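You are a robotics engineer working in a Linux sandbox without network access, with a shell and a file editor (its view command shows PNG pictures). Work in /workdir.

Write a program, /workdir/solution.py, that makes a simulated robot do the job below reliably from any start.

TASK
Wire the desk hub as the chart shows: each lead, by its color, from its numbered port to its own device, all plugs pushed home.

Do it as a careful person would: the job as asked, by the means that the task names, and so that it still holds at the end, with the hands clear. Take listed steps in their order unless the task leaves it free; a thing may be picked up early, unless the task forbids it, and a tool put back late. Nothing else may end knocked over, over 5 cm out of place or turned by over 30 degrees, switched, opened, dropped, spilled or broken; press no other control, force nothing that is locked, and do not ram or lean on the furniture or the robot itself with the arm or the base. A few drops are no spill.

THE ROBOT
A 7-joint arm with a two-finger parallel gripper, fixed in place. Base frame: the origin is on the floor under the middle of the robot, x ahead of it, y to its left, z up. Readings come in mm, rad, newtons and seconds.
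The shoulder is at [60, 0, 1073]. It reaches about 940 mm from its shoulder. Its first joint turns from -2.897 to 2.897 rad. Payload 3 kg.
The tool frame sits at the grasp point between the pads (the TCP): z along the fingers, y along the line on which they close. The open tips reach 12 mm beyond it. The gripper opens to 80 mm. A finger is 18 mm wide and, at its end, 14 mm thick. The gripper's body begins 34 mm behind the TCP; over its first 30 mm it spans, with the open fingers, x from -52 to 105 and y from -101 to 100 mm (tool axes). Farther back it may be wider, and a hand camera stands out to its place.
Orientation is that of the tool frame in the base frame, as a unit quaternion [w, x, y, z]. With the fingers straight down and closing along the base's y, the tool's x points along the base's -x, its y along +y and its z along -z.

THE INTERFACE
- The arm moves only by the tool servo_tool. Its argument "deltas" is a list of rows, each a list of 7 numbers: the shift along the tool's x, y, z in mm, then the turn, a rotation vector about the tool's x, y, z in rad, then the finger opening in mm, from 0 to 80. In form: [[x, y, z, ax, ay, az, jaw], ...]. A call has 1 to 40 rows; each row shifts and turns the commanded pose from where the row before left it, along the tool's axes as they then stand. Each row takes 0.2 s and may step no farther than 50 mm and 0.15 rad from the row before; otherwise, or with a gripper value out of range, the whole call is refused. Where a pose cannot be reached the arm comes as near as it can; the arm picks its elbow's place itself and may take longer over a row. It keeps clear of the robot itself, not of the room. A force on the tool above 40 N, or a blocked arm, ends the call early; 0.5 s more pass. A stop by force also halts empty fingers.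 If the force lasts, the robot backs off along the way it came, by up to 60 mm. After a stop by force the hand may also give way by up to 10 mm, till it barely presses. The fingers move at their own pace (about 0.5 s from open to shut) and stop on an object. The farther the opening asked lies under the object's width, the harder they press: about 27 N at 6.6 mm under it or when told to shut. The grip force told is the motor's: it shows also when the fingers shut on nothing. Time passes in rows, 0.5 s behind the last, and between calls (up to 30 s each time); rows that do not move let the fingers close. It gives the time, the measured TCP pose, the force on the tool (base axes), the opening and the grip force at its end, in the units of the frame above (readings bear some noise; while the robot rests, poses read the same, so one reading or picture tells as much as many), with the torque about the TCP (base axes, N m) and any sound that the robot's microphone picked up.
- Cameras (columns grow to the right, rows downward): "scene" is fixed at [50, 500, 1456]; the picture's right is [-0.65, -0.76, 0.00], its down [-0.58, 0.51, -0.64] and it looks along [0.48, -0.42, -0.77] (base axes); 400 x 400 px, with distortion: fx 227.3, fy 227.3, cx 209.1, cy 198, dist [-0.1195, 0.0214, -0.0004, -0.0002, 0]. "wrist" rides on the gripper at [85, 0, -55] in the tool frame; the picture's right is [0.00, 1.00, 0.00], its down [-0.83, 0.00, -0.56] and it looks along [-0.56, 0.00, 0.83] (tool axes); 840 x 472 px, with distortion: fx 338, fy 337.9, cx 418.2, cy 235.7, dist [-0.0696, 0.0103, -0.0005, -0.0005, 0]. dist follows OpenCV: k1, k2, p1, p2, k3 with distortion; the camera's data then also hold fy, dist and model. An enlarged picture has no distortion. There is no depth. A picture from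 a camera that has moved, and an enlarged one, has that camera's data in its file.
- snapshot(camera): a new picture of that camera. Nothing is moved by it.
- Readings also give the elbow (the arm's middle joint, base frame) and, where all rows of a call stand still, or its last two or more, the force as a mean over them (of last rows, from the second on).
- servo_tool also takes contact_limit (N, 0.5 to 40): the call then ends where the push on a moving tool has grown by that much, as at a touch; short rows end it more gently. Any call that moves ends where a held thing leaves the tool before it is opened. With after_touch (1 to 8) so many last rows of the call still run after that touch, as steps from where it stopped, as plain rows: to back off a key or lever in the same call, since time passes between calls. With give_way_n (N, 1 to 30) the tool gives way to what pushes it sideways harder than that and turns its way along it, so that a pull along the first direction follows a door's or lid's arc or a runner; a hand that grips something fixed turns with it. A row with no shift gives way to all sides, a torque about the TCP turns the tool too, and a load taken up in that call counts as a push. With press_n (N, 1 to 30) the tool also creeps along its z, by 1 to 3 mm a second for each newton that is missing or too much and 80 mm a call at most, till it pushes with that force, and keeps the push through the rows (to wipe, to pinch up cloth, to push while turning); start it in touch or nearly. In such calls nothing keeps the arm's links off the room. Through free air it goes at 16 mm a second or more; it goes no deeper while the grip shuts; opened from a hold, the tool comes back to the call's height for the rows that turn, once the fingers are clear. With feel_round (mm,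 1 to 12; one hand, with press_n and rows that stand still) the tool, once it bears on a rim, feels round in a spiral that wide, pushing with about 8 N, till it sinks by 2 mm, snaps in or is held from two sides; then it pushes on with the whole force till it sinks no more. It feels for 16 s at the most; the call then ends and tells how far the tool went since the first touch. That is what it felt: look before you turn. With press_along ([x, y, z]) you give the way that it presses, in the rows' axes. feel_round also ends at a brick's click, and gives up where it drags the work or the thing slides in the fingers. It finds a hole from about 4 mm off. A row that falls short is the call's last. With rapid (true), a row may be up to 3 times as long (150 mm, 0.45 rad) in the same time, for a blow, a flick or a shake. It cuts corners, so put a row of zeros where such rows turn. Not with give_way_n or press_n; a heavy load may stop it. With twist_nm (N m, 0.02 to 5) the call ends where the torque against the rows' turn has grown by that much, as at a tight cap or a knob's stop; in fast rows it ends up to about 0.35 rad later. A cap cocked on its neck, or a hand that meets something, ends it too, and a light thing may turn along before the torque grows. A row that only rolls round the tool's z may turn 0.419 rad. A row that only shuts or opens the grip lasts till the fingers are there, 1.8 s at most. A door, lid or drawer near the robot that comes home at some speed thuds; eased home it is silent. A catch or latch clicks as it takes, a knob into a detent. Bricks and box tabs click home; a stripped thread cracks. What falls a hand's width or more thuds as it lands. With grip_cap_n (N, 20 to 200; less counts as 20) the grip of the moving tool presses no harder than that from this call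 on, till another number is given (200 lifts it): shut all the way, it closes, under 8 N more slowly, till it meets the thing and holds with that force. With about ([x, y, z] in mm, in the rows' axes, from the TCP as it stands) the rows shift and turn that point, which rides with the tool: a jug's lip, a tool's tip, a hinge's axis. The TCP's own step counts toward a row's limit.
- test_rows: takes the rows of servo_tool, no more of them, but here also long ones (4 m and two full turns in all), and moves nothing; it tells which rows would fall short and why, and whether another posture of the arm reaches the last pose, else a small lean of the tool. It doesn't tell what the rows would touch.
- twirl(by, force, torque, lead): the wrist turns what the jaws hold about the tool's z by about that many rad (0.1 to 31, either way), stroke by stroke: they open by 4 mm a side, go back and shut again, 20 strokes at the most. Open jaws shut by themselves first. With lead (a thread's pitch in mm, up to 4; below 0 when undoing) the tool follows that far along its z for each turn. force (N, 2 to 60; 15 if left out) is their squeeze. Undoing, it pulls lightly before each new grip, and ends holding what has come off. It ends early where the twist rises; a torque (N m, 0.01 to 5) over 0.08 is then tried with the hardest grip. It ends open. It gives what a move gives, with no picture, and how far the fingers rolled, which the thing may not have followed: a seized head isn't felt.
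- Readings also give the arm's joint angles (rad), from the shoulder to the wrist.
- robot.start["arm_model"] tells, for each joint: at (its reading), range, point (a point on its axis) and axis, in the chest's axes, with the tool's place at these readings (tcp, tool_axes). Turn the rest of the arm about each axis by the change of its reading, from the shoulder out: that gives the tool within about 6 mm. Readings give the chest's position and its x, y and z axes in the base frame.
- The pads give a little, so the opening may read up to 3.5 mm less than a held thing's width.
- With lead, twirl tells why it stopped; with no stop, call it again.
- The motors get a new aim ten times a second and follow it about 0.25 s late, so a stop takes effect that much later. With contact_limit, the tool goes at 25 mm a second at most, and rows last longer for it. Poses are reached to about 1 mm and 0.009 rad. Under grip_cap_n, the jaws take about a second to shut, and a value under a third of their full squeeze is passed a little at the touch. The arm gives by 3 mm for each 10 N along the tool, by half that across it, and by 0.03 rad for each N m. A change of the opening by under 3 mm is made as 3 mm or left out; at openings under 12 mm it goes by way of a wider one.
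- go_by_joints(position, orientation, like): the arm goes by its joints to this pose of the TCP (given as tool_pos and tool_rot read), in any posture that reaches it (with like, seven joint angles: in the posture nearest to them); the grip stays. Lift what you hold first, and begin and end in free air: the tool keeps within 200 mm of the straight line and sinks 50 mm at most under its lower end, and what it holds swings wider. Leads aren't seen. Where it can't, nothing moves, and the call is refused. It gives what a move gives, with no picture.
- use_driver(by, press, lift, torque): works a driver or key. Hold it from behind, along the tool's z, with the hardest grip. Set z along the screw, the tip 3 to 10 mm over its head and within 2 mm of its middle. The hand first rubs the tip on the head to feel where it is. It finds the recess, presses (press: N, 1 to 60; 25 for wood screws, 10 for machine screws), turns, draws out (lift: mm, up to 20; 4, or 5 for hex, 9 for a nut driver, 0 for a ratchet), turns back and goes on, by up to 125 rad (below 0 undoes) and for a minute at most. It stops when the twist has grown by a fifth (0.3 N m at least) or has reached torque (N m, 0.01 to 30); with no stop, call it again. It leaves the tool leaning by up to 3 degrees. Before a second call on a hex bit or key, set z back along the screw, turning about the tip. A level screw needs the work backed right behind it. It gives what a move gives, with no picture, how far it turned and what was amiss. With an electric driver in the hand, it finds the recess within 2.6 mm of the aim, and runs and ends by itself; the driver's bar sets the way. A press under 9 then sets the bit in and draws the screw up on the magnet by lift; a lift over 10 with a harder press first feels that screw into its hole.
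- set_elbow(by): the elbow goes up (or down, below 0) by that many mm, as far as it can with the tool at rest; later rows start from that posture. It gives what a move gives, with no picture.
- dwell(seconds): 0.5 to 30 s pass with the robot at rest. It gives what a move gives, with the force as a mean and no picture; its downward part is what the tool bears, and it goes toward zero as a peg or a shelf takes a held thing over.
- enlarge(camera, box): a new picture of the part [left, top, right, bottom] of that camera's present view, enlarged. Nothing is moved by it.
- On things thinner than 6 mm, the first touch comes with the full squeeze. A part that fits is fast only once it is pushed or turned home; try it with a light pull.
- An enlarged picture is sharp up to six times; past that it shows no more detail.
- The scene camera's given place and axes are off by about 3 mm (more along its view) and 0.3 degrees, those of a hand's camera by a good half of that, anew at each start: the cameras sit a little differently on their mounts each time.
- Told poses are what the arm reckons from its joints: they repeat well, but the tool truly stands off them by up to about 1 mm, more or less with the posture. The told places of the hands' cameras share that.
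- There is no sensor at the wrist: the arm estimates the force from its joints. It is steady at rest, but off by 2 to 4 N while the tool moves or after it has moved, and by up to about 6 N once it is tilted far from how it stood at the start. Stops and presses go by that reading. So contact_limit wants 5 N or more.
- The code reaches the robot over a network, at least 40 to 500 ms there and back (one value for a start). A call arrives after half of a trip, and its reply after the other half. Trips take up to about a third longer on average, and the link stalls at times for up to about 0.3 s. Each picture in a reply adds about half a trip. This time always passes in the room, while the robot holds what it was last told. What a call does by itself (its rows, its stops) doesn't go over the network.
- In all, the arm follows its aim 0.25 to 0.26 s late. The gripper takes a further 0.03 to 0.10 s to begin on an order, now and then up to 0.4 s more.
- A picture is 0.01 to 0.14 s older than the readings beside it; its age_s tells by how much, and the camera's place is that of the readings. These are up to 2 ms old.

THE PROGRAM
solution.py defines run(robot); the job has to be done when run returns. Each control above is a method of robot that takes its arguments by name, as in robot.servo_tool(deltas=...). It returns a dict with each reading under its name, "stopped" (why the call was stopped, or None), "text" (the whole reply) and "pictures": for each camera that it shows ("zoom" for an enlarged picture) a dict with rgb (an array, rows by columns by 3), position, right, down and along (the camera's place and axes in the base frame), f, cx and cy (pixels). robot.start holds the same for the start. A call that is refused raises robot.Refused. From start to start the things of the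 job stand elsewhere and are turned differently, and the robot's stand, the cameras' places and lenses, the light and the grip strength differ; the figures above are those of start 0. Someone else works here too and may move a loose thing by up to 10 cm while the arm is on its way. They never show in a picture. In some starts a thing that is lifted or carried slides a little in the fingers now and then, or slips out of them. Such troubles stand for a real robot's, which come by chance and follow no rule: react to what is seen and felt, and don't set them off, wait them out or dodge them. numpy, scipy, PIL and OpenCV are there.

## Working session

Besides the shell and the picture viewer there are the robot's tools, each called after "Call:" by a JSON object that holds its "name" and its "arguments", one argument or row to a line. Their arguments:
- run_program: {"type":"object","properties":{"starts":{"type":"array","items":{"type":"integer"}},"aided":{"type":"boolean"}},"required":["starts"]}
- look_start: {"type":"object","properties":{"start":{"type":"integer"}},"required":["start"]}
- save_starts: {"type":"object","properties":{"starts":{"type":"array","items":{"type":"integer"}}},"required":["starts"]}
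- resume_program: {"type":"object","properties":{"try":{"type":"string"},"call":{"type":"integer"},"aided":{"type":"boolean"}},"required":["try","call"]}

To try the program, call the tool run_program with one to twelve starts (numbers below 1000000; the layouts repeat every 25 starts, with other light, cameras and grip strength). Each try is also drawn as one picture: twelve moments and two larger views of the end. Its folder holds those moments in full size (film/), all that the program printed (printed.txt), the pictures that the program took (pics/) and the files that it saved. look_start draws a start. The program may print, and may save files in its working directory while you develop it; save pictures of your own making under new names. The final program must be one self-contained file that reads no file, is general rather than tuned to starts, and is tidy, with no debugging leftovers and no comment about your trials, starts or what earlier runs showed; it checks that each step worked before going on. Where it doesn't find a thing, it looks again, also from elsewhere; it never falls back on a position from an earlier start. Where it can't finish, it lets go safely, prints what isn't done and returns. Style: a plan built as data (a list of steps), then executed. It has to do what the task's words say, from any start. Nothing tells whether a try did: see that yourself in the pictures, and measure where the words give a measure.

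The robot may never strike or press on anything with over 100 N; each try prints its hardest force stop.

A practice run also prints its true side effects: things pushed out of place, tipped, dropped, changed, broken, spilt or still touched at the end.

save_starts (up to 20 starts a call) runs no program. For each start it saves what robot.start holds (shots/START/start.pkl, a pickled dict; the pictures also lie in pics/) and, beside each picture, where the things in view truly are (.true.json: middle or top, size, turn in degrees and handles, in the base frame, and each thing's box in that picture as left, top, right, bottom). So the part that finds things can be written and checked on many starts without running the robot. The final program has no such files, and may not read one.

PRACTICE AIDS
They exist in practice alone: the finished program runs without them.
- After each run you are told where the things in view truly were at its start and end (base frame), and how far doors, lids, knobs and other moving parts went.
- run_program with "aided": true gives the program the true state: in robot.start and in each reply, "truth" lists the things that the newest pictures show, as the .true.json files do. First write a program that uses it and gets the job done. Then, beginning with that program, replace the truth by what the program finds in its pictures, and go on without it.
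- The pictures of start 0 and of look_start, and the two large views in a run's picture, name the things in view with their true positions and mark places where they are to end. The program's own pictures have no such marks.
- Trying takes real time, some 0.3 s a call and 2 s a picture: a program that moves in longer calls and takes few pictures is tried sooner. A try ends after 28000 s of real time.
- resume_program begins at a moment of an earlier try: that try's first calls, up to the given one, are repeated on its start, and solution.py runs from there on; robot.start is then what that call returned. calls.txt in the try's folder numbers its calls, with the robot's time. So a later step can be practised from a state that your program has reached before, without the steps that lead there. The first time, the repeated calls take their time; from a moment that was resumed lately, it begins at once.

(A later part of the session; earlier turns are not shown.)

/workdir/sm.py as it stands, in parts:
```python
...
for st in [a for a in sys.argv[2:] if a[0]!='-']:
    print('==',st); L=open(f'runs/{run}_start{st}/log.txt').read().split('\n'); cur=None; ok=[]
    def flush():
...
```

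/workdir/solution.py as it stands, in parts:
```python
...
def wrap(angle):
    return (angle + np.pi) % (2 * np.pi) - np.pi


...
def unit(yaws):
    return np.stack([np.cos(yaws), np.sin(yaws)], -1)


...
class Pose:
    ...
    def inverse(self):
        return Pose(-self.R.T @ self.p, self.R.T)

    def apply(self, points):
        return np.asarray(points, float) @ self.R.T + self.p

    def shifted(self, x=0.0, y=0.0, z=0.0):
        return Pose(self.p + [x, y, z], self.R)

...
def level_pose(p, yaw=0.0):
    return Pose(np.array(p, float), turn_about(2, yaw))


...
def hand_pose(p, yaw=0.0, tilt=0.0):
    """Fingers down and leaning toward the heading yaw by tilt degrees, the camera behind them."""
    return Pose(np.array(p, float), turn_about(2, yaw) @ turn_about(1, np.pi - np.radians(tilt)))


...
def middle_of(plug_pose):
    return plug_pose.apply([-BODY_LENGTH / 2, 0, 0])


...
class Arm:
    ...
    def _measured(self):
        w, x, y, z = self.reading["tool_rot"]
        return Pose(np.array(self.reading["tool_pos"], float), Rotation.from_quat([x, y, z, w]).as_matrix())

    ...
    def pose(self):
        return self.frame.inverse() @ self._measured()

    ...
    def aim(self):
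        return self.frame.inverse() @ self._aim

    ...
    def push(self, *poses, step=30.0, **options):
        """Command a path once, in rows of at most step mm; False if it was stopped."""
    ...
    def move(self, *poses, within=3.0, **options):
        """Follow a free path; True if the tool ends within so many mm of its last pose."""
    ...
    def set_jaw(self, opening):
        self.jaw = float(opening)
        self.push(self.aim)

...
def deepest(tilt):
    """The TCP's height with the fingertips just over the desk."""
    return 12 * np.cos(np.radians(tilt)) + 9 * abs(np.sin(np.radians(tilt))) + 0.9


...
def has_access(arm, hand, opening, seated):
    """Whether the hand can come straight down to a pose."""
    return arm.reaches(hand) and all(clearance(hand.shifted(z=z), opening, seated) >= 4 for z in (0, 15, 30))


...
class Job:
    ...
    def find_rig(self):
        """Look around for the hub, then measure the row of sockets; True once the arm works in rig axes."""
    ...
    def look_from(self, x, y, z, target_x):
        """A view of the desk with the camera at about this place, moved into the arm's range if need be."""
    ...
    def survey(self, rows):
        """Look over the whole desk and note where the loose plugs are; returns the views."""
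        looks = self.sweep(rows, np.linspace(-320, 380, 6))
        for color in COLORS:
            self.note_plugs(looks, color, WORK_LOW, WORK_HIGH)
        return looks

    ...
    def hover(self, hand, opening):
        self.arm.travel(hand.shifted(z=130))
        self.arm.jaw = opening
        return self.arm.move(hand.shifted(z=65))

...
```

View /workdir/view/a.png

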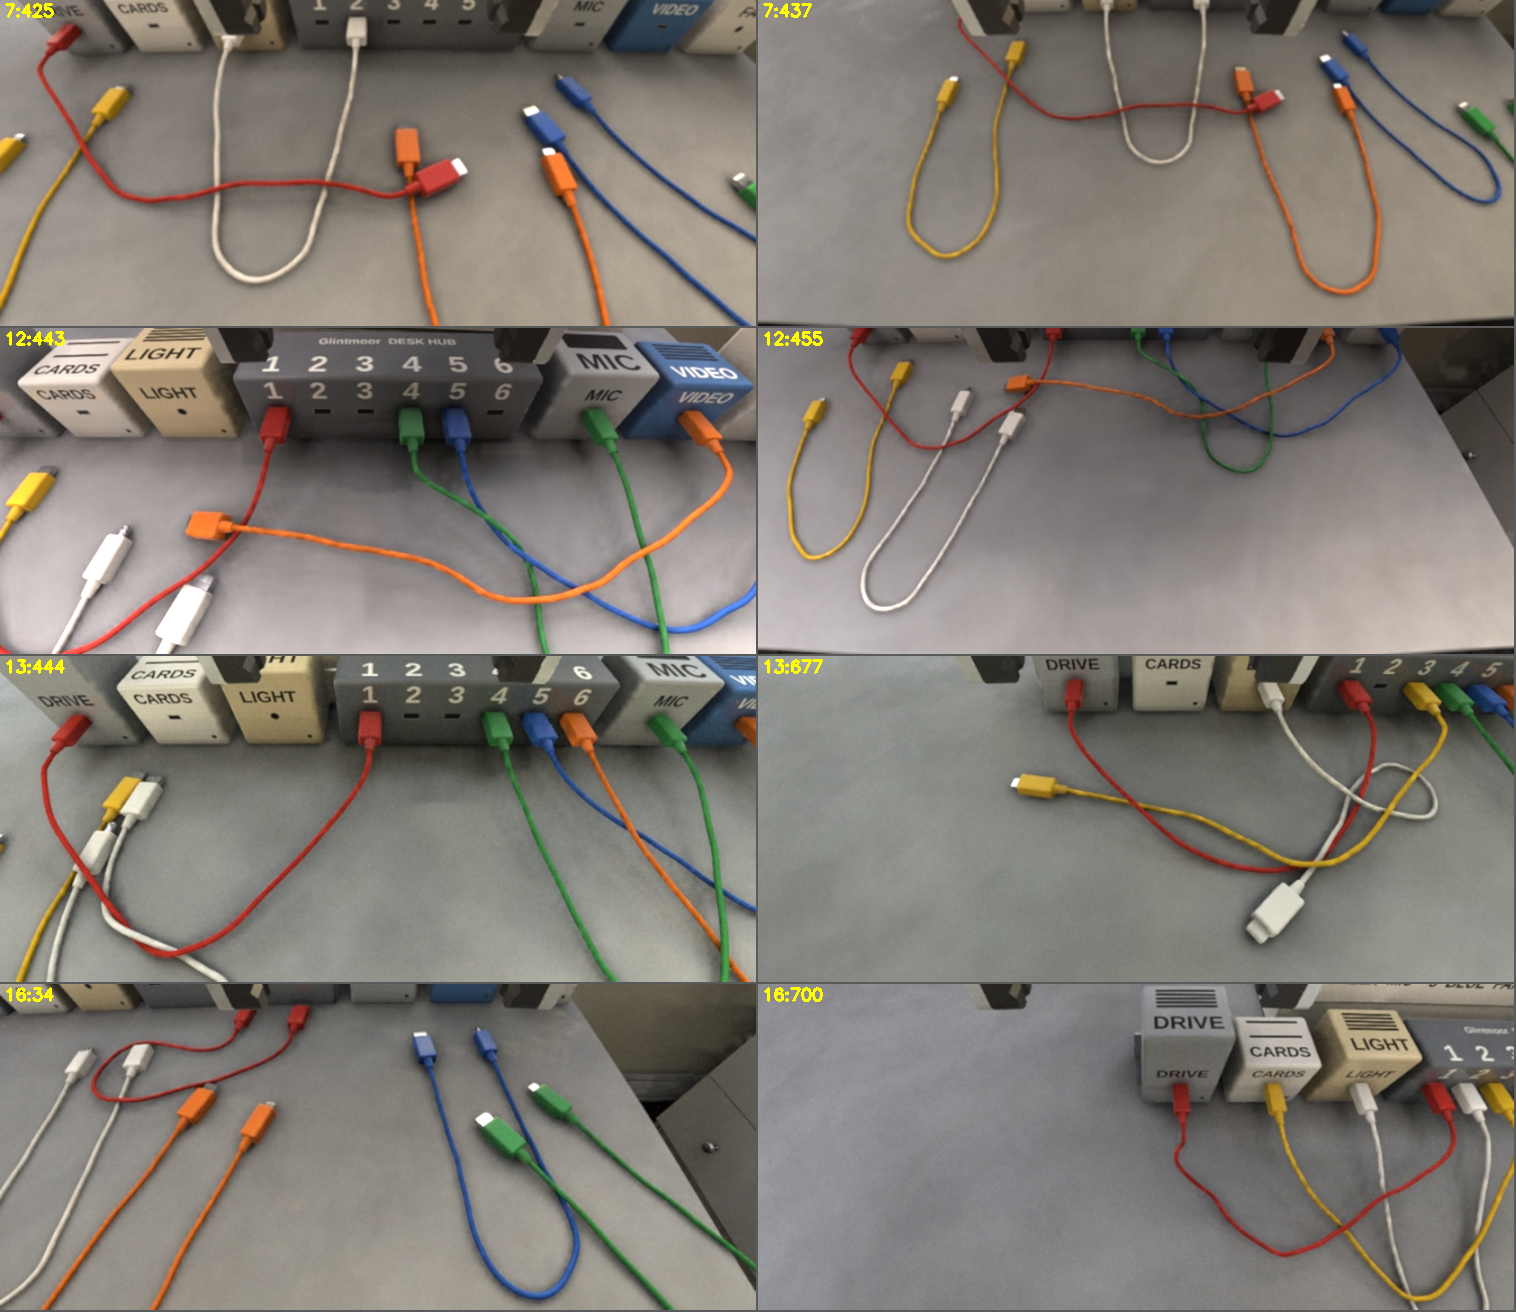

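```bash
cd /workdir; cat > t14.py <<'E'
import sys,pickle,re,glob,numpy as np
# t14.py RUN [starts]: plugs that moved while another lead was handled
run=sys.argv[1]; sts=sys.argv[2:] or sorted((int(d.split('start')[1]) for d in glob.glob(f'runs/{run}_start*')))
tot=0;N=0
for st in sts:
    D=[e for e in pickle.load(open(f'runs/{run}_start{st}/log.pkl','rb')) if e.get('truth')]
    L=open(f'runs/{run}_start{st}/log.txt').read()
    steps=[(int(m[1]),m[2],m[3],m[4]) for m in re.finditer(r'^> #(\d+) (connect|set_aside) \[ (\w+)>(\w+)',L,re.M)]
    acts=[int(m[1]) for m in re.finditer(r'#(\d+) grasp',L)]
    acts=[(a,[s for s in steps if s[0]<=a][-1]) for a in acts if any(s[0]<=a for s in steps)]
    p,R=D[-1]['frame']; last={}; out=[]
    for e in D:
        for t in e['truth']:
            if not t['name'].endswith('plug'): continue
            c=R.T@(np.array(t['centre'])-p); nm=t['name']; col=nm.split()[0]
            if c[2]>22: last.pop(nm,None); continue
            if nm in last:
                n0,c0=last[nm]; between=[s for a,s in acts if n0<=a<e['n']]
                d=np.linalg.norm((c-c0)[:2])
                if d>20 and between and all(s[2]!=col for s in between):
                    out.append(f"{col[0]}{nm.split()[1][0]}({c0[0]:.0f},{c0[1]:.0f}){(c-c0)[0]:+.0f}{(c-c0)[1]:+.0f}[{' '.join(s[2][0]+s[3].replace('ort','')[:2]+('~' if s[1][0]=='s' else '') for s in between)}]"); tot+=d; N+=1
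            last[nm]=(e['n'],c)
    print(st,'; '.join(out))
print('n',N,'sum',round(tot))
E
python3 t14.py 015
```

```text
0 ow(-106,13)+2+33[rp1]; ow(-105,48)-11+36[rp1]; rw(-136,32)+2-30[op6]
2 gw(-209,-223)+13+23[bp5]; gs(-210,-292)+26+74[bp5]; gw(-183,-187)+42-16[bFA]; gs(-175,-206)+40-17[bFA]
4 
7 ow(-122,-19)-0+28[rDR]; rw(-149,-9)+38+29[op6]
8 ww(-166,96)-20+67[rp1~]; ws(-187,163)-8+38[rp1~]; bw(-161,4)-25-24[op6~]; bw(-186,-20)+23-45[oVI]; ws(-193,202)+8+83[rDR]
9 
10 ww(-50,137)+25-0[rDR]; ws(-103,208)+57+9[rDR]
12 ww(-164,116)+22+8[rDR]; ow(-106,43)+30+50[rp1]
13 ww(-79,166)-28+10[rDR~]; ww(-107,176)+4+71[rDR]; ws(-159,201)+36+69[rDR]; gw(-181,-284)+25+36[bp5]; ww(-176,212)-13-15[yp3]; ys(-95,364)+5-124[wp2]
14 bs(-98,-255)-10+44[gMI]
16 ww(-88,77)-19-19[rp1~]; ww(-107,58)-1-23[rDR~]; rs(-62,-75)-28+29[wp2]; gw(-197,-160)+53-12[bFA]; gs(-216,-147)+63-40[bFA]
18 
n 30 sum 1444
```

```bash
cd /workdir; for r in 011 014 015; do python3 sm.py $r $(ls -d runs/${r}_start* | sed 's/.*start//') | grep -E "ERR\[[^]]*,-?1[67][0-9]\.[0-9]\]|ERR\[[^]]*180" | cut -c1-150 | grep -v NOGRIP | head -8; done; grep -h -o "tilt [0-9.]*$" runs/01[145]*/log.txt | awk '{print int($2/20)*20}' | sort -n | uniq -c
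```

```text
      3 40
     21 60
    882 80
      1 100
      2 120
```

```bash
cd /workdir; grep -H -E "dyaw -?1[5-8][0-9]" runs/*/log.txt | awk -F/ '{print $2}' | uniq -c; grep -c "turn_over" runs/01[145]*/log.txt | grep -v ":0"; python3 - <<'E'
import pickle
D=[e for e in pickle.load(open('runs/015_start13/log.pkl','rb')) if e.get('truth')]
for t in D[-1]['truth']:
    if 'yellow' in t['name'] or 'port 3' in t['name'] or 'CARDS' in t['name']: print(t)
E
```

```text
      3 010_start17
      1 014_start14
      8 015_start13
runs/011_start0/log.txt:2
{'name': 'yellow lead', 'centre': [309.0, -425.0, 767.0], 'corners': [[397.0, -325.0, 745.0], [279.0, -466.0, 758.0], [300.0, -503.0, 776.0], [397.0, -325.0, 745.0]], 'top_z': 796.0}
{'name': 'yellow wide plug', 'centre': [316.0, -519.0, 776.0], 'size': [17.0, 11.0, 49.0], 'yaw': -135.0, 'tilt': 90, 'foot_top_z': [770.0, 782.0]}
{'name': 'yellow small plug', 'centre': [413.0, -312.0, 745.0], 'size': [14.0, 11.0, 46.0], 'yaw': 130.0, 'tilt': 90, 'foot_top_z': [740.0, 751.0]}
```

```bash
cd /workdir; grep -n -E "dyaw -?1[5-8][0-9]" -B3 -A14 runs/014_start14/log.txt | cut -c1-170 | grep -v "^.*      #" | head -24; grep -n -E "dyaw -?1[5-8][0-9]" -B1 runs/010_start17/log.txt | cut -c1-170; python3 pv.py 015_start13 2 1.0 13:770 13:774 13:735 13:741
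```

```text
144-> #151 connect [ red>DRIVE]
145-  < #157 note_plugs [[v153 v155 v157] red] -> {[red wide]:Plug(red [-101.     1.1    5.4]@18 w17.9 m0.041 roll-3 pitch1) [red small]:Plug(red [-157.    22.7    6.2]@1
146-  < #157 locate  -> [Plug(red [-157.    22.7    6.2]@154 w14.7 m0.074 roll4 pitch-1) [v153 v155 v157]] 
147:    truth #157 in plug axes [-14.9   0.1  -0.8] dyaw -177.8 tilt 90
148-  < #157 choose_grip  -> None tol 4.0
149-  > #163 draw_out [ red>DRIVE Plug(red [-157.    22.7    6.2]@154 w14.7 m0.074 roll4 pitch-1) [v153 v155 v157 v159 v161 v163]]
150-  < #163 choose_pull  -> None cost inf len 6
151-  < #163 draw_out  -> None 
152-  < #163 connect  -> False 
153-> #163 connect [ red>port1]
154-  < #169 note_plugs [[v165 v167 v169] red] -> {[red wide]:Plug(red [-101.1    1.2    5.6]@19 w17.8 m0.026 roll2 pitch0) [red small]:Plug(red [-128.     9.     6.6]@-2
155-  < #169 locate  -> [Plug(red [-101.1    1.2    5.6]@19 w17.8 m0.026 roll2 pitch0) [v165 v167 v169]] 
156-    truth #169 in plug axes [-15.2  -0.1  -0.8] dyaw 0.1 tilt 90
157-  < #169 choose_grip  -> None tol 1.0
158-  > #175 draw_out [ red>port1 Plug(red [-101.1    1.2    5.6]@19 w17.8 m0.026 roll2 pitch0) [v165 v167 v169 v171 v173 v175]]
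159-  < #175 choose_pull  -> [[-156.3  -18.2   12.9]@19 [-283.8    4.3   12.9]@-9] cost 6.1 len 75
557-  < #552 locate  -> [Plug(white [-21.3 205.9   6.3]@35 w16.9 m0.003 roll-0 pitch-1) arr(2465, 3)] 
558:    truth #552 in plug axes [-15.4  -0.2  -1.5] dyaw -179.4 tilt 90
--
573-  < #568 locate  -> [Plug(white [-21.2 206.1   6.3]@36 w17.0 m0.002 roll1 pitch-0) arr(2345, 3)] 
574:    truth #568 in plug axes [-15.6  -0.2  -1.4] dyaw -178.7 tilt 90
--
594-  < #587 locate  -> [Plug(white [-101.1  244.5    5.5]@-10 w16.3 m0.003 roll-1 pitch-1) arr(2921, 3)] 
595:    truth #587 in plug axes [-15.8  -0.4  -0.8] dyaw -179.7 tilt 90
```

View /workdir/view/a.png

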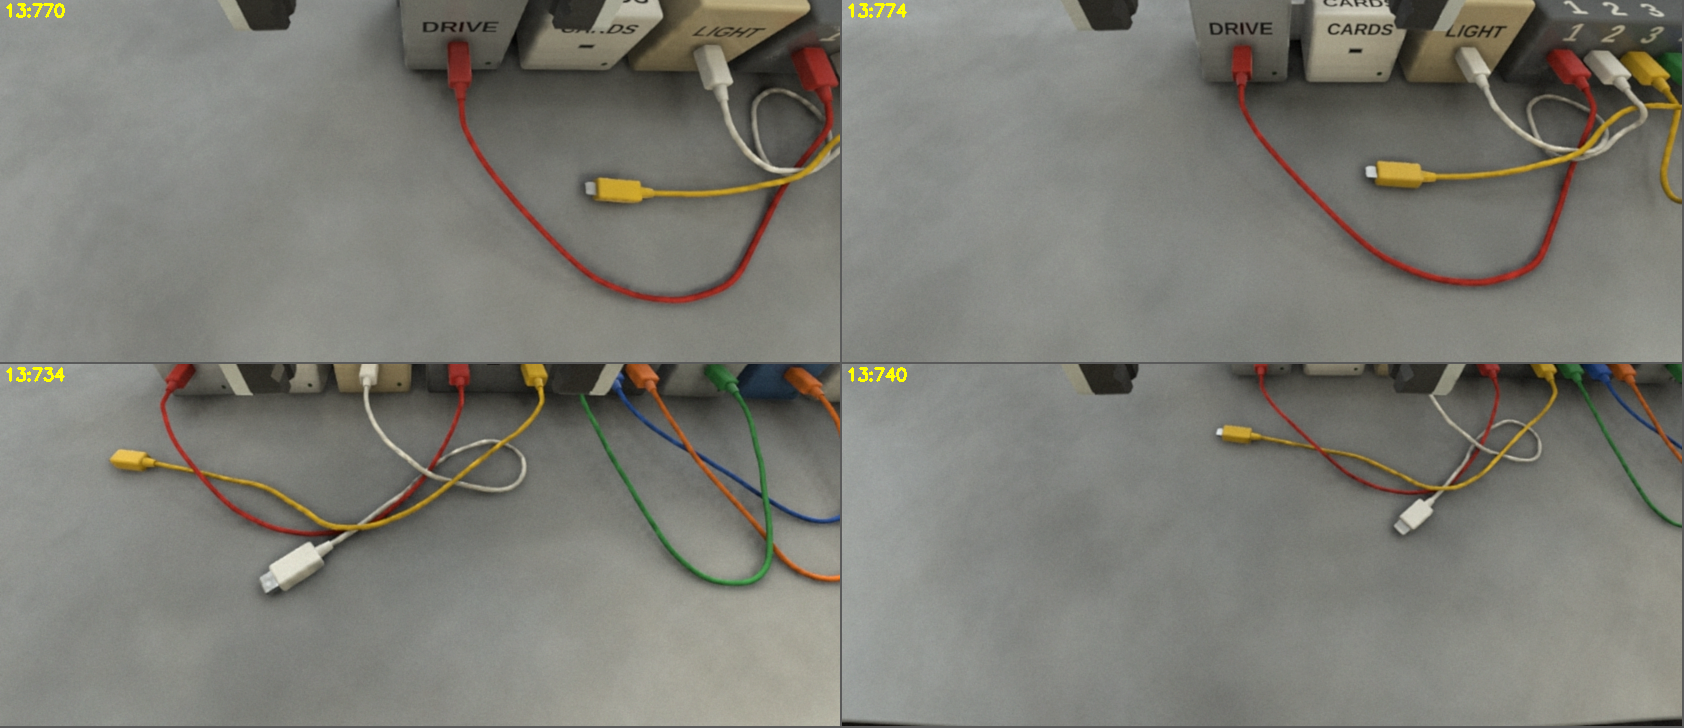

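```bash
cd /workdir; sed -n 594,640p runs/010_start17/log.txt | cut -c1-190; cat src/a_base.py | sed -n 120,216p
```

```text
  < #587 locate  -> [Plug(white [-101.1  244.5    5.5]@-10 w16.3 m0.003 roll-1 pitch-1) arr(2921, 3)] 
    truth #587 in plug axes [-15.8  -0.4  -0.8] dyaw -179.7 tilt 90
  < #587 choose_grip  -> Grip(Hold(b20.0 a9.8 t20.0 y0) o31 final) 
      #589 t783 servo p[-120.7  247.6   80.5] F[-0.9  0.7  3.3] w30.9    
      #591 t785 servo p[-121.   248.4   29. ] F[-1.9  0.2  2.4] w30.9    
      #592 t787 servo p[-121.6  248.3   14.6] F[-0.7  2.2  1.4] w31.0 {'contact_limit': 6}   
      #593 t788 servo p[-121.6  248.2   14.5] F[-0.8  2.1  1.3] w16.2    
  < #593 take  -> Hold(b20.9 a9.0 t20.0 y0) 
  < #593 is_covered  -> False 
  > #593 plug_in [ white lead into port 2 Hold(b20.9 a9.0 t20.0 y0)]
  < #593 seat_pose  -> [ 0. 51. 36.]@-0 
      #594 t791 servo p[-91.5  51.   62.3] F[0.6 2.  2. ] w16.2    
      #595 t794 servo p[-55.1  51.1  37.4] F[0.4 0.9 4. ] w16.2    
      #597 t796 servo p[-33.1  51.1  44.4] F[-3.7  0.6  2.3] w16.2    
      #598 t798 servo p[-20.7  51.1  45.2] F[-16.6  -0.6   5.2] w16.2 {'contact_limit': 26} snap  
      #599 t799 servo p[-20.7  51.1  45.1] F[-11.5  -1.1   4.3] w16.2    
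  < #599 push_home  -> True 
  < #599 plug_in  -> True 
      #600 t801 servo p[-20.7  51.1  45.1] F[-2.3  0.2  1.7] w22.2    
      #601 t802 servo p[-26.   51.2  74.3] F[-2.3  0.7  1.6] w22.2    
      #602 t803 servo p[-70.2  51.6 150.2] F[ 1.4 -0.1  1.6] w22.2    
      #603 t805 servo p[-69.9  51.6 149.9] F[ 0.9 -0.5  2. ] w80.0    
  < #603 connect  -> True 
> #603 connect [ red lead into DRIVE]
  < #609 note_plugs [[v605 v607 v609] red] -> {small:Plug(red [-76.3 118.8   5.2]@37 w13.7 m0.011 roll0 pitch-2)} 
  < #615 note_plugs [[v611 v613 v615] red] -> {small:Plug(red [-76.3 118.8   5.3]@38 w13.4 m0.007 roll2 pitch-1)} 
  < #615 locate  -> [Plug(red [-76.3 118.8   5.3]@38 w13.4 m0.007 roll2 pitch-1) arr(4321, 3)] 
    truth #615 in plug axes [-16.7   0.4  -0.6] dyaw 1.2 tilt 90
  < #615 choose_grip  -> Grip(Hold(b6.0 a8.5 t8.0 y0) o19 drag) 
      #617 t819 servo p[-81.5 114.   78.7] F[-0.4  1.6  2.5] w19.1    
      #619 t821 servo p[-81.5 114.6  27.8] F[-2.8  1.6  1.7] w19.1    
      #620 t823 servo p[-81.1 114.2  24.4] F[-1.7  1.6  1.8] w19.1 {'contact_limit': 6}  stopped in row 5: the force on the tool changed by as much as was asked; the commanded pose now lies 
  < #620 take  -> None 
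  < #620 is_covered  -> True 
      #621 t823 servo p[-81.1 114.2  24.4] F[-1.6  1.4  1.4] w19.1    
      #622 t825 servo p[-89.5 114.9  53.9] F[0.4 1.3 0.8] w19.1    
      #623 t826 servo p[-109.2  114.2  149.4] F[-1.8  1.5  2.1] w19.1    
      #624 t828 servo p[-109.3  114.2  150.3] F[-2.3  1.4  2.7] w80.0    
  < #624 connect  -> False 
> #624 connect [ red lead into DRIVE]
  < #630 note_plugs [[v626 v628 v630] red] -> {small:Plug(red [-71.2 113.4   5.1]@34 w13.7 m0.008 roll1 pitch1)} 
  < #630 locate  -> [Plug(red [-71.2 113.4   5.1]@34 w13.7 m0.008 roll1 pitch1) arr(4562, 3)] 
    truth #630 in plug axes [-17.4   0.4  -0. ] dyaw -0.4 tilt 90
  < #630 choose_grip  -> Grip(Hold(b6.0 a8.5 t8.0 y-12) o23 drag) 
      #632 t836 servo p[-76.  109.1  78.8] F[-2.   0.5  3.1] w23.2    
      #634 t838 servo p[-76.1 109.1  28.4] F[-0.8  0.4  1.7] w23.2    
      #635 t840 servo p[-75.6 109.6  17. ] F[-1.6  1.   4.3] w23.1 {'contact_limit': 6}  stopped in row 8: the force on the tool changed by as much as was asked; the commanded pose now lies 
    R: np.ndarray

    def __matmul__(self, other):
        return Pose(self.p + self.R @ other.p, self.R @ other.R)

    def inverse(self):
        return Pose(-self.R.T @ self.p, self.R.T)

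    def apply(self, points):
        return np.asarray(points, float) @ self.R.T + self.p

    def shifted(self, x=0.0, y=0.0, z=0.0):
        return Pose(self.p + [x, y, z], self.R)

    @property
    def yaw(self):
        return np.arctan2(-self.R[0, 1], self.R[1, 1])


def level_pose(p, yaw=0.0):
    return Pose(np.array(p, float), turn_about(2, yaw))


def small_pose(values):
    return Pose(np.array(values[:3], float), Rotation.from_rotvec(values[3:6]).as_matrix())


STILL = level_pose([0, 0, 0])


def hand_pose(p, yaw=0.0, tilt=0.0):
    """Fingers down and leaning toward the heading yaw by tilt degrees, the camera behind them."""
    return Pose(np.array(p, float), turn_about(2, yaw) @ turn_about(1, np.pi - np.radians(tilt)))


def hand_round_base(azimuth, radius, height, tilt):
    return hand_pose([SHOULDER[0] + radius * np.cos(azimuth), radius * np.sin(azimuth), height], azimuth, tilt)


class View:
    """A picture with its camera."""

    def __init__(self, picture):
        self.rgb = np.asarray(picture["rgb"], np.float32)
        axes = np.array([picture["right"], picture["down"], picture["along"]], float).T
        self.pose = Pose(np.array(picture["position"], float), Rotation.from_matrix(axes).as_matrix())
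        self.focal = np.array([picture["f"], picture.get("fy", picture["f"])], float)
        self.centre = np.array([picture["cx"], picture["cy"]], float)
        self.dist = np.array(picture.get("dist", np.zeros(5)), float)

    def project(self, points):
        """Pixels of points; those behind the camera or far off its axis land outside the picture."""
        q = (np.asarray(points, float) - self.pose.p) @ self.pose.R
        depth = np.maximum(q[..., 2], 1e-3)
        x, y = np.clip(q[..., 0] / depth, -9, 9), np.clip(q[..., 1] / depth, -9, 9)
        k1, k2, p1, p2, k3 = self.dist
        r2 = x * x + y * y
        gain = 1 + r2 * (k1 + r2 * (k2 + r2 * k3))
        u = x * gain + 2 * p1 * x * y + p2 * (r2 + 2 * x * x)
        v = y * gain + p1 * (r2 + 2 * y * y) + 2 * p2 * x * y
        pixels = np.stack([u, v], -1) * self.focal + self.centre
        return np.where((r2 < 4)[..., None], pixels, -1e3)

    def rays(self, pixels):
        flat = (np.asarray(pixels, float).reshape(-1, 1, 2) - self.centre) / self.focal
        ideal = cv2.undistortPoints(flat, np.eye(3), self.dist)[:, 0]
        return (np.c_[ideal, np.ones(len(ideal))] @ self.pose.R.T).reshape(np.shape(pixels)[:-1] + (3,))

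    def inside(self, pixels):
        rows, cols = self.rgb.shape[:2]
        return ((pixels >= 0) & (pixels <= [cols - 1, rows - 1])).all(-1)

    def clear(self, pixels):
        """Which pixels lie in the picture and short of the band that the fingers reach into."""
        return self.inside(pixels) & (pixels[..., 1] < self.centre[1] + FINGER_BAND * self.focal[1])

    def moved(self, frame=None, mount=None):
        """The same picture in another frame, or with its camera corrected in its own axes."""
        view = copy(self)
        view.pose = (frame or STILL).inverse() @ self.pose @ (mount or STILL)
        return view

    def sample(self, points, image=None):
        return sample(self.rgb if image is None else image, self.project(points))

    def log_gray(self, blur=0.6):
        return np.log(cv2.GaussianBlur(self.rgb.mean(2), (0, 0), blur) + 6)


def sample(image, pixels, method=cv2.INTER_LINEAR):
    """Values of an image at an array of sub-pixel places; zero outside it."""
    flat = pixels.reshape(-1, 2).astype(np.float32)
    count, cols = len(flat), 4096
    padded = np.zeros((-(-count // cols) * cols, 2), np.float32)
    padded[:count] = flat
    values = cv2.remap(image, padded.reshape(-1, cols, 2), None, method)
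    return values.reshape(-1, *image.shape[2:])[:count].reshape(pixels.shape[:-1] + image.shape[2:])
```

```bash
cd /workdir; cat build.sh; cat exp6.py | head -50; cat dev.py | head -40; grep -n -E "^(76[0-9]|77[0-9])" runs/015_start13/calls.txt | cut -c1-140 | head -20; head -3 runs/015_start13/calls.txt | cut -c1-200
```

```text
#!/bin/bash
# build.sh [final]
cd /workdir; cat src/a_base.py src/b_rig.py src/b2_fit.py src/c_chart.py src/d_leads.py src/d2_hand.py src/d3_map.py src/e_arm.py src/f_grip.py src/g_job.py > solution.py
[ "$1" = final ] || cat src/z_dev.py >> solution.py
python3 -c "import ast;ast.parse(open('solution.py').read())" && wc -l solution.py
import pickle
def run(robot):
    arm=Arm(robot); log={}; out=open('log.txt','w')
    def P(*a): print(*a,file=out); out.flush()
    def keep(tag,box=None):
        r=robot.enlarge(camera='wrist',box=box) if box else robot.snapshot(camera='wrist')
        log[tag]=(list(r['pictures'].values())[0],arm._measured().p,arm._measured().R,arm.width,r.get('truth'))
    rig=level_pose([646.7,350,740],np.radians(44.9)); arm.frame=rig
    T=rig@hand_pose([-150,100,170],0,20); q=Rotation.from_matrix(T.R).as_quat()
    az=np.arctan2(T.p[1],T.p[0]-60)
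    arm.reading=robot.go_by_joints(position=T.p.tolist(),orientation=[q[3],*q[:3]],like=[az,.3,0,2.2,0,.7,az-rig.yaw]); P(arm.reading['text']); arm._aim=T
    def test(c,yaw,L,y,name,tip,offs):
        c=rig.inverse().apply(c); hp=np.radians(yaw+90)-rig.yaw; a=np.array([np.cos(hp),np.sin(hp),0])
        G=c+(L/2-28.5)*a; G[2]=15.5; g=hand_pose(G,hp,20); arm.jaw=30
        arm.move(g.shifted(z=70)); arm.move(g,step=12); arm.set_jaw(0); arm.move(g.shifted(z=50),step=12)
        S=hand_pose([-31,y,46],0,20)
        arm.move(S.shifted(x=-20,z=15),S,step=15)
        for k,(dy,dz) in enumerate(offs):
            Q=S.shifted(y=dy,z=dz); arm.move(Q); t0=arm.reading['clock']; a0=arm.pose.p-[0,y,46]
            arm.reading=robot.servo_tool(deltas=[[0,0,0,0,0,0,0]]*5,press_n=20,press_along=(Q.R.T@[1,0,0]).tolist(),feel_round=5)
            arm._trust_reading(1)
            P(name,dy,dz,'from',a0.round(1),'to',(arm.pose.p-[0,y,46]).round(1),'F',arm.force.round(1),'dt',round(arm.reading['clock']-t0,1),arm.reading.get('heard'),'|',arm.reading['stopped'],'|',arm.reading['text'][:330])
            if k<len(offs)-1:
                arm.push(arm.aim.shifted(x=-22),step=3); arm._trust_reading(1); P('  out',(arm.pose.p-[0,y,46]).round(1),arm.force.round(1),arm.width,arm.reading['stopped'],arm.reading.get('heard'))
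                arm.move(S); keep(f'{name}{k}',[300,250,540,385])
        arm.push(arm.aim.shifted(x=-2)); arm.set_jaw(26); arm.move(arm.aim.shifted(x=-30,z=60)); keep(name+'end')
    test([380,522,745.],-76,46,252,'ys',6.5,[(2,0),(0,2),(0,-2),(-3,2),(0,3.5),(3,-3),(0,0)])
    test([567,308,745.],-63,49,85,'rw',9,[(2,0),(0,2),(0,-2),(-3,2),(0,3.5),(3,-3),(0,0)])
    def truth(name):
        for c in('wrist','scene'):
            for t in robot.snapshot(camera=c)['truth']:
                if t['name']==name: return t
    arm.jaw=80; arm.move(hand_pose([-200,250,180],0,0))
    t=truth('yellow wide plug'); P(t)
    test(t['centre'],t['yaw'],49,17,'yw',9,[(0,0)])
    arm.jaw=80; arm.move(hand_pose([-100,170,130],0,20)); keep('lamp')
    pickle.dump(log,open('log.pkl','wb'))
import pickle,sys,time
import glob,os,json
for f in sorted(glob.glob('/workdir/src/[a-g]*.py'),key=lambda f:f.replace('2_','~').replace('3_','~~')): exec(compile(open(f).read(),f,'exec'))
np.set_printoptions(precision=2,suppress=True,linewidth=200)
PAL=dict(red=(255,0,0),orange=(255,140,0),yellow=(255,255,0),green=(0,200,0),blue=(40,80,255),white=(255,255,255))
def paint(L):
    im=sum(L.masks[c][...,None]*np.array(PAL[c]) for c in COLORS)
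    return np.where(L.known[...,None]>.5,im,im*.4+50)
def montage(ims,cols,k=1,rot=True,name='view/a.png'):
    ims=[cv2.resize(np.clip(i[::-1,::-1] if rot else i,0,255).astype(np.uint8),None,fx=k,fy=k,interpolation=cv2.INTER_AREA if k<1 else cv2.INTER_CUBIC) for i in ims]
    h=max(i.shape[0] for i in ims); w=max(i.shape[1] for i in ims)
    ims=[np.pad(i,((0,h-i.shape[0]+2),(0,w-i.shape[1]+2),(0,0)),constant_values=90) for i in ims]
    while len(ims)%cols: ims.append(np.zeros_like(ims[0]))
    cv2.imwrite('/workdir/'+name,np.vstack([np.hstack(ims[i:i+cols]) for i in range(0,len(ims),cols)])[:,:,::-1])

import pv
_P={}
def entry(run,n):
    if run not in _P: _P[run]=pv.pics(run)
    return _P[run][n]
def view_of(run,n):
    f,e=entry(run,n); d=json.load(open(f[:-4]+'.json')); d['rgb']=cv2.imread(f)[:,:,::-1]
    return View(d).moved(Pose(*e['frame']),Pose(*e['mount']))
class FakeArm(Arm):
    def __init__(self,frame): self.frame=frame
SOCK={s.name:s for s in SOCKETS}
WIRING={c:(SOCK[f'port {i+1}'],SOCK[d]) for i,(c,d) in enumerate(zip('red white yellow green blue orange'.split(),'DRIVE LIGHT CARDS MIC FAN VIDEO'.split()))}
def draw_clutter(plug,clutter,grip=None,label='',k=1.5):
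    im=np.zeros((260,260,3),np.uint8)+60; p=plug.pose.apply([-15,0,0])
    f=lambda q:(int(130-(q[1]-p[1])*k),int(130-(q[0]-p[0])*k))
    for q in clutter: cv2.circle(im,f(q),1,(255,255,255),-1)
    w=plug.width; poly=lambda pts,c:cv2.polylines(im,[np.array([f(q) for q in pts])],True,c,1)
    poly(plug.pose.apply([[0,w/2,0],[0,-w/2,0],[-29.5,-w/2,0],[-29.5,w/2,0]]),(255,0,0))
    if grip:
        for pose,o,c in zip(grip_poses(plug,grip),(grip.entry_opening,grip.opening),((0,255,0),(0,200,255))):
            for sg in(-1,1): poly(pose.apply([[a,sg*b,12] for a,b in((-9,o/2),(9,o/2),(9,o/2+14),(-9,o/2+14))]),c)
    cv2.putText(im,label,(4,16),0,.45,(255,255,0),1); return im
760:760 1058.6 s servo_tool
761:761 1061.1 s servo_tool
762:762 1061.9 s servo_tool
763:763 1063.2 s servo_tool
764:764 1064.6 s servo_tool
765:765 1065.7 s servo_tool
766:766 1066.8 s servo_tool
767:767 1068.8 s go_by_joints
768:768 1068.8 s snapshot
769:769 1070.5 s go_by_joints
770:770 1070.6 s snapshot
771:771 1072.1 s go_by_joints
772:772 1072.1 s snapshot
773:773 1074.3 s go_by_joints
774:774 1074.4 s snapshot
775:775 1075.9 s go_by_joints
776:776 1075.9 s snapshot
777:777 1078.3 s go_by_joints
778:778 1078.4 s snapshot
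779:779 1080.6 s go_by_joints
1 1.7 s go_by_joints
2 3.2 s go_by_joints
3 3.2 s snapshot
```

```bash
cd /workdir; cat > exp7.py <<'E'
def run(robot):
    out=open('log.txt','w'); np.set_printoptions(precision=1,suppress=True)
    def P(*a): print(*a,file=out); out.flush()
    job=Job(robot); arm=job.arm; job.find_rig(); job.survey([-255])
    def truth(key):
        for t in robot.snapshot(camera='wrist')['truth']:
            if t['name']==f'{key[0]} {key[1]} plug': return arm.frame.inverse().apply(t['centre']),round(np.degrees(wrap(np.radians(t['yaw']+90)-arm.frame.yaw))),t['tilt']
    keys=[k for k in job.plugs if job.plugs[k].pose.p[0]<-50]
    tests=[(0,0,None,(-50,0),0),(0,0,8,(-50,0),0),(0,0,8,(0,40),0),(0,0,8,(-30,-20),35),(70,0,8,(-50,0),0),(0,20,8,(-50,0),0),(70,15,None,(-40,20),-35),(0,20,None,(0,40),0),(0,0,5,(-50,0),0),(0,10,12,(-40,0),30)]
    for key,(dyaw,tilt,press,shift,turn) in zip(keys,tests):
        pl=job.plugs[key]; m=middle_of(pl.pose); job.look_from(m[0]-100,m[1],205,m[0]); a=truth(key)
        if a is None: continue
        m=a[0]; yaw=np.radians(a[1]+dyaw)
        low=m[:2]-(12*np.sin(np.radians(tilt))-(9*np.cos(np.radians(tilt)) if tilt else 0))*unit(yaw)
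        hand=hand_pose([*low,11+deepest(tilt)-.9],yaw,tilt)
        if not has_access(arm,hand,0,()): P(key,'no access'); continue
        job.hover(hand,0); arm.move(hand.shifted(z=8),within=1.2); f0=arm.force
        arm.push(hand.shifted(z=-5),step=1.5,contact_limit=6); P(key,(dyaw,tilt,press,shift,turn),'touch dz',round(arm.pose.p[2]-hand.p[2],1),arm.force-f0,arm.width)
        pivot=level_pose([*m[:2],0]); goal=level_pose([*(m[:2]+shift),0],np.radians(turn))@pivot.inverse()@arm.aim
        if press: arm.push(goal,step=4,press_n=press,press_along=(arm.aim.R.T@[0,0,-1]).tolist())
        else: arm.push(goal.shifted(z=-.7),step=4)
        P('   end dz',round(arm.pose.p[2]-hand.p[2],1),arm.force-f0,(arm.reading['stopped'] or '')[:80])
        arm._aim=arm._measured(); arm.move(arm.aim.shifted(z=30),step=10); arm.move(arm.aim.shifted(z=110)); arm.set_jaw(80)
        job.look_from(m[0]-120,m[1],205,m[0]); b=truth(key)
        P('   moved',b[0]-a[0],'turned',b[1]-a[1],'tilt',a[2],b[2])
E
cat src/[a-g]*.py > /dev/null; ./build.sh final; cat exp7.py >> solution.py
```

```text
1519 solution.py
```

Call:
{"name": "run_program", "arguments": {
  "starts": [13],
  "aided": true
}}

```text
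start 13: the program ran to its end; ended at 136 s after 122 calls; force stops 0; side effects: none; picture: runs/016_start13/film.png
truly, at the start (base frame, mm): red lead middle [293.0, -356.0, 745.0]; red wide plug middle [308.0, -476.0, 745.0], turned -160.0 degrees; red small plug middle [364.0, -454.0, 745.0], turned -160.0 degrees; yellow lead middle [449.0, -167.0, 742.0]; yellow wide plug middle [501.0, -279.0, 745.0], turned -141.0 degrees; yellow small plug middle [547.0, -241.0, 745.0], turned -141.0 degrees; white lead middle [251.0, -281.0, 742.0]; white wide plug middle [345.0, -363.0, 745.0], turned -117.0 degrees; white small plug middle [372.0, -309.0, 745.0], turned -117.0 degrees; green lead middle [-87.0, -558.0, 742.0]; green wide plug middle [10.0, -634.0, 745.0], turned -142.0 degrees; green small plug middle [-38.0, -670.0, 745.0], turned -142.0 degrees; orange lead middle [153.0, -371.0, 742.0]; orange wide plug middle [229.0, -468.0, 745.0], turned -156.0 degrees; orange small plug middle [174.0, -491.0, 745.0], turned -156.0 degrees; blue lead middle [52.0, -489.0, 742.0]
truly, at the end (base frame, mm): red lead middle [306.0, -341.0, 746.0]; red wide plug middle [308.0, -476.0, 745.0], turned -160.0 degrees; red small plug middle [371.0, -428.0, 745.0], turned -176.0 degrees; yellow lead middle [449.0, -167.0, 742.0]; yellow wide plug middle [501.0, -279.0, 745.0], turned -141.0 degrees; yellow small plug middle [547.0, -241.0, 745.0], turned -141.0 degrees; white lead middle [258.0, -275.0, 742.0]; white wide plug middle [371.0, -325.0, 745.0], turned -102.0 degrees; white small plug middle [370.0, -305.0, 745.0], turned -119.0 degrees; green lead middle [-92.0, -550.0, 742.0]; green wide plug middle [32.0, -615.0, 745.0],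 turned -136.0 degrees; green small plug middle [-65.0, -665.0, 745.0], turned -135.0 degrees; orange lead middle [132.0, -345.0, 742.0]; orange wide plug middle [207.0, -449.0, 745.0], turned -162.0 degrees; orange small plug middle [142.0, -463.0, 745.0], turned -156.0 degrees; blue lead middle [52.0, -489.0, 742.0]
```

```bash
cd /workdir; cat $(ls -dt runs/*_start13 | head -1)/log.txt
```

```text
('orange', 'wide') (0, 0, None, (-50, 0), 0) touch dz -0.4 [ 0.4 -0.   0.5] 0.0
   end dz -0.5 [3.7 1.  3. ] 
   moved [-29.   -2.1   0. ] turned -6 tilt 90 90
('orange', 'small') (0, 0, 8, (-50, 0), 0) touch dz 0.0 [ 1.1 -0.5  0.9] 0.0
   end dz -0.1 [7.1 1.5 8.8] 
   moved [-42.4  -2.8   0. ] turned 0 tilt 90 90
('green', 'wide') (0, 0, 8, (0, 40), 0) touch dz -0.1 [-1.2  0.6  3.5] 0.0
   end dz -0.2 [ 0.7 -3.4  7.5] 
   moved [ 2.1 29.   0. ] turned 5 tilt 90 90
('green', 'small') (0, 0, 8, (-30, -20), 35) touch dz -0.1 [-0.6 -1.1  1.9] 0.0
   end dz -0.1 [ 4.7 -0.3 11.9] 
   moved [-22.6 -15.5   0. ] turned 7 tilt 90 90
('white', 'small') (70, 15, None, (-40, 20), -35) touch dz -0.4 [-0.6 -1.1  0.2] 0.0
   end dz -1.1 [-0.2 -0.6 -1.3] 
   moved [-4.9  0.7  0. ] turned -3 tilt 90 90
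('white', 'wide') (0, 20, None, (0, 40), 0) touch dz -0.1 [ 0.9  0.1 -2.1] 0.0
   end dz 0.1 [ 0.8 -1.2 -2.4] 
   moved [-8.4 45.3  0. ] turned 15 tilt 90 90
```

```bash
cd /workdir; cat lg.sh; ./lg.sh 015_start0 515 548 150; python3 pv.py 015_start0 4 0.66 0:492 0:499 0:505 0:531 0:538 0:544 0:304 0:338
```

```text
#!/bin/bash
# lg.sh RUN from to : log lines between call numbers
awk -v a=$2 -v b=$3 '{ if (match($0,/#[0-9]+/)) n=substr($0,RSTART+1,RLENGTH-1)+0; if ($1!="truth") m=n; if (m>=a && m<=b) print }' runs/$1/log.txt | cut -c1-${4:-200}
      #515 t755 servo p[-70.3 -98.4 149.7] F[ 1.7 -1.7  1.4] w80.1    
  < #515 lay_down  -> None 
  < #515 connect  -> False 
> #515 connect [ orange>VIDEO]
  < #521 note_plugs [[v517 v519 v521] orange] -> {[orange small]:Plug(orange [-12.8 -93.5   5.5]@15 w14.7 m0.005 roll0 pitch-1) [orange wide]:Plug(ora
  < #521 locate  -> [Plug(orange [-12.8 -93.5   5.5]@15 w14.7 m0.005 roll0 pitch-1) [v517 v519 v521]] 
    truth #521 in plug axes [-17.   -0.3  -0. ] dyaw -0.8 tilt 88
  < #521 choose_grip  -> [Hold(b20.0 a10.3 t29.0 y0) 28.00 0.00] 
      #523 t763 servo p[-31.9 -98.6  81. ] F[ 1.8 -0.7  1. ] w27.7    
  < #524 is_still_there  -> True 
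      #525 t765 servo p[-31.9 -98.6  32. ] F[ 2.3 -0.9  1.6] w27.7    
      #526 t767 servo p[-32.2 -98.7  15.7] F[ 2.7 -1.7  1.4] w27.7 {'contact_limit': 6}   
      #527 t768 servo p[-32.2 -98.8  15.7] F[ 2.8 -1.8  1.5] w13.4    
  < #527 grasp  -> True 
  < #527 is_covered  -> False 
  > #527 plug_in [ orange>VIDEO Hold(b20.1 a10.2 t29.0 y0)]
      #528 t770 servo p[-32.5 -99.1  29.8] F[ 2.2 -1.3  0.2] w13.4 {'contact_limit': 9.0}   
      #529 t773 servo p[-84.6 -98.1  88.1] F[ 4.3 -1.8 -1. ] w13.4 {'contact_limit': 9.0}   
      #530 t780 servo p[ -85.8 -252.6   87.7] F[ 2.9 -0.4  0.4] w13.4 {'contact_limit': 9.0}   
      #531 t782 servo p[ -53.7 -253.9   67.6] F[ 3.3 -1.6  0.2] w13.4 {'contact_limit': 9.0}   
  < #531 carry  -> True 
      #532 t784 servo p[ -53.  -252.8   38.9] F[ 3.3 -1.5  3.4] w13.4 {'contact_limit': 9.0}   
  < #532 carry  -> True 
  < #533 fit_held_plug  -> [ -36.2 -252.9   27. ]@-0 slip [-3.3  0.  -1.3] pitch 7.1 edges 0.54
    socket off [0.  0.5 0.4]
  < #533 line_up  -> [ -18.1 -252.7   46. ]@0 
      #534 t786 servo p[ -29.1 -253.1   46.1] F[ 2.3 -1.5  1.8] w13.4    
      #535 t788 servo p[ -26.3 -253.1   45.5] F[ 2.8 -1.1  1.5] w13.4 {'contact_limit': np.float64(32.0)}  stopped in row 8: the force on the tool cha
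      #536 t790 servo p[ -25.4 -253.9   45.5] F[ 2.8 -1.   0.4] w13.4 {'contact_limit': 32}  stopped in row 7: the force on the tool changed by as muc
  < #536 push_home  -> False 
      #537 t792 servo p[ -50.9 -253.1   46. ] F[ 4.3 -1.6  1. ] w13.4    
      #538 t793 servo p[ -53.2 -251.6   40.2] F[ 3.5 -1.5  0.7] w13.4 {'contact_limit': 9.0}   
  < #538 carry  -> True 
  < #539 fit_held_plug  -> [ -38.6 -251.5   28.7]@-0 slip [-5.5  0.2 -1. ] pitch 7.2 edges 0.54
    socket off [0.  0.9 0.7]
  < #539 line_up  -> [ -15.9 -252.6   46.1]@0 
      #540 t796 servo p[ -26.7 -252.6   45.3] F[ 2.6 -0.8  1.7] w13.4    
      #541 t796 servo p[ -26.6 -252.6   45.7] F[ 2.8 -0.7  1.7] w13.4    
      #542 t799 servo p[ -23.  -253.9   45.2] F[3.9 0.1 2.3] w13.4 {'contact_limit': np.float64(32.0)}  stopped in row 9: the force on the tool change
      #543 t801 servo p[ -20.  -253.4   45.2] F[ 3.  -1.5  1.3] w13.4 {'contact_limit': 32}  stopped in row 9: the force on the tool changed by as muc
  < #543 push_home  -> False 
      #544 t803 servo p[ -45.2 -253.1   46. ] F[ 3.1 -1.8  1.4] w13.4    
      #545 t804 servo p[ -53.  -252.4   39.7] F[ 3.3 -0.8  0.7] w13.4 {'contact_limit': 9.0}   
  < #545 carry  -> True 
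  < #546 fit_held_plug  -> [ -42.4 -252.2   28.1]@0 slip [-9.5  0.2 -1.1] pitch 7.3 edges 0.56
    socket off None
  < #546 line_up  -> None 
      #547 t807 servo p[ -83.1 -252.4   59.4] F[ 3.  -2.   0.7] w13.4 {'contact_limit': 9.0}   
  < #547 plug_in  -> False 
  > #547 lay_down [ orange>VIDEO Hold(b20.1 a10.2 t29.0 y0) [-12.8 -93.5   5.5]@15 88.00]
      #548 t808 servo p[ -83.3 -252.1   88. ] F[ 1.3 -2.4  1.2] w13.4 {'contact_limit': 9.0}   
```

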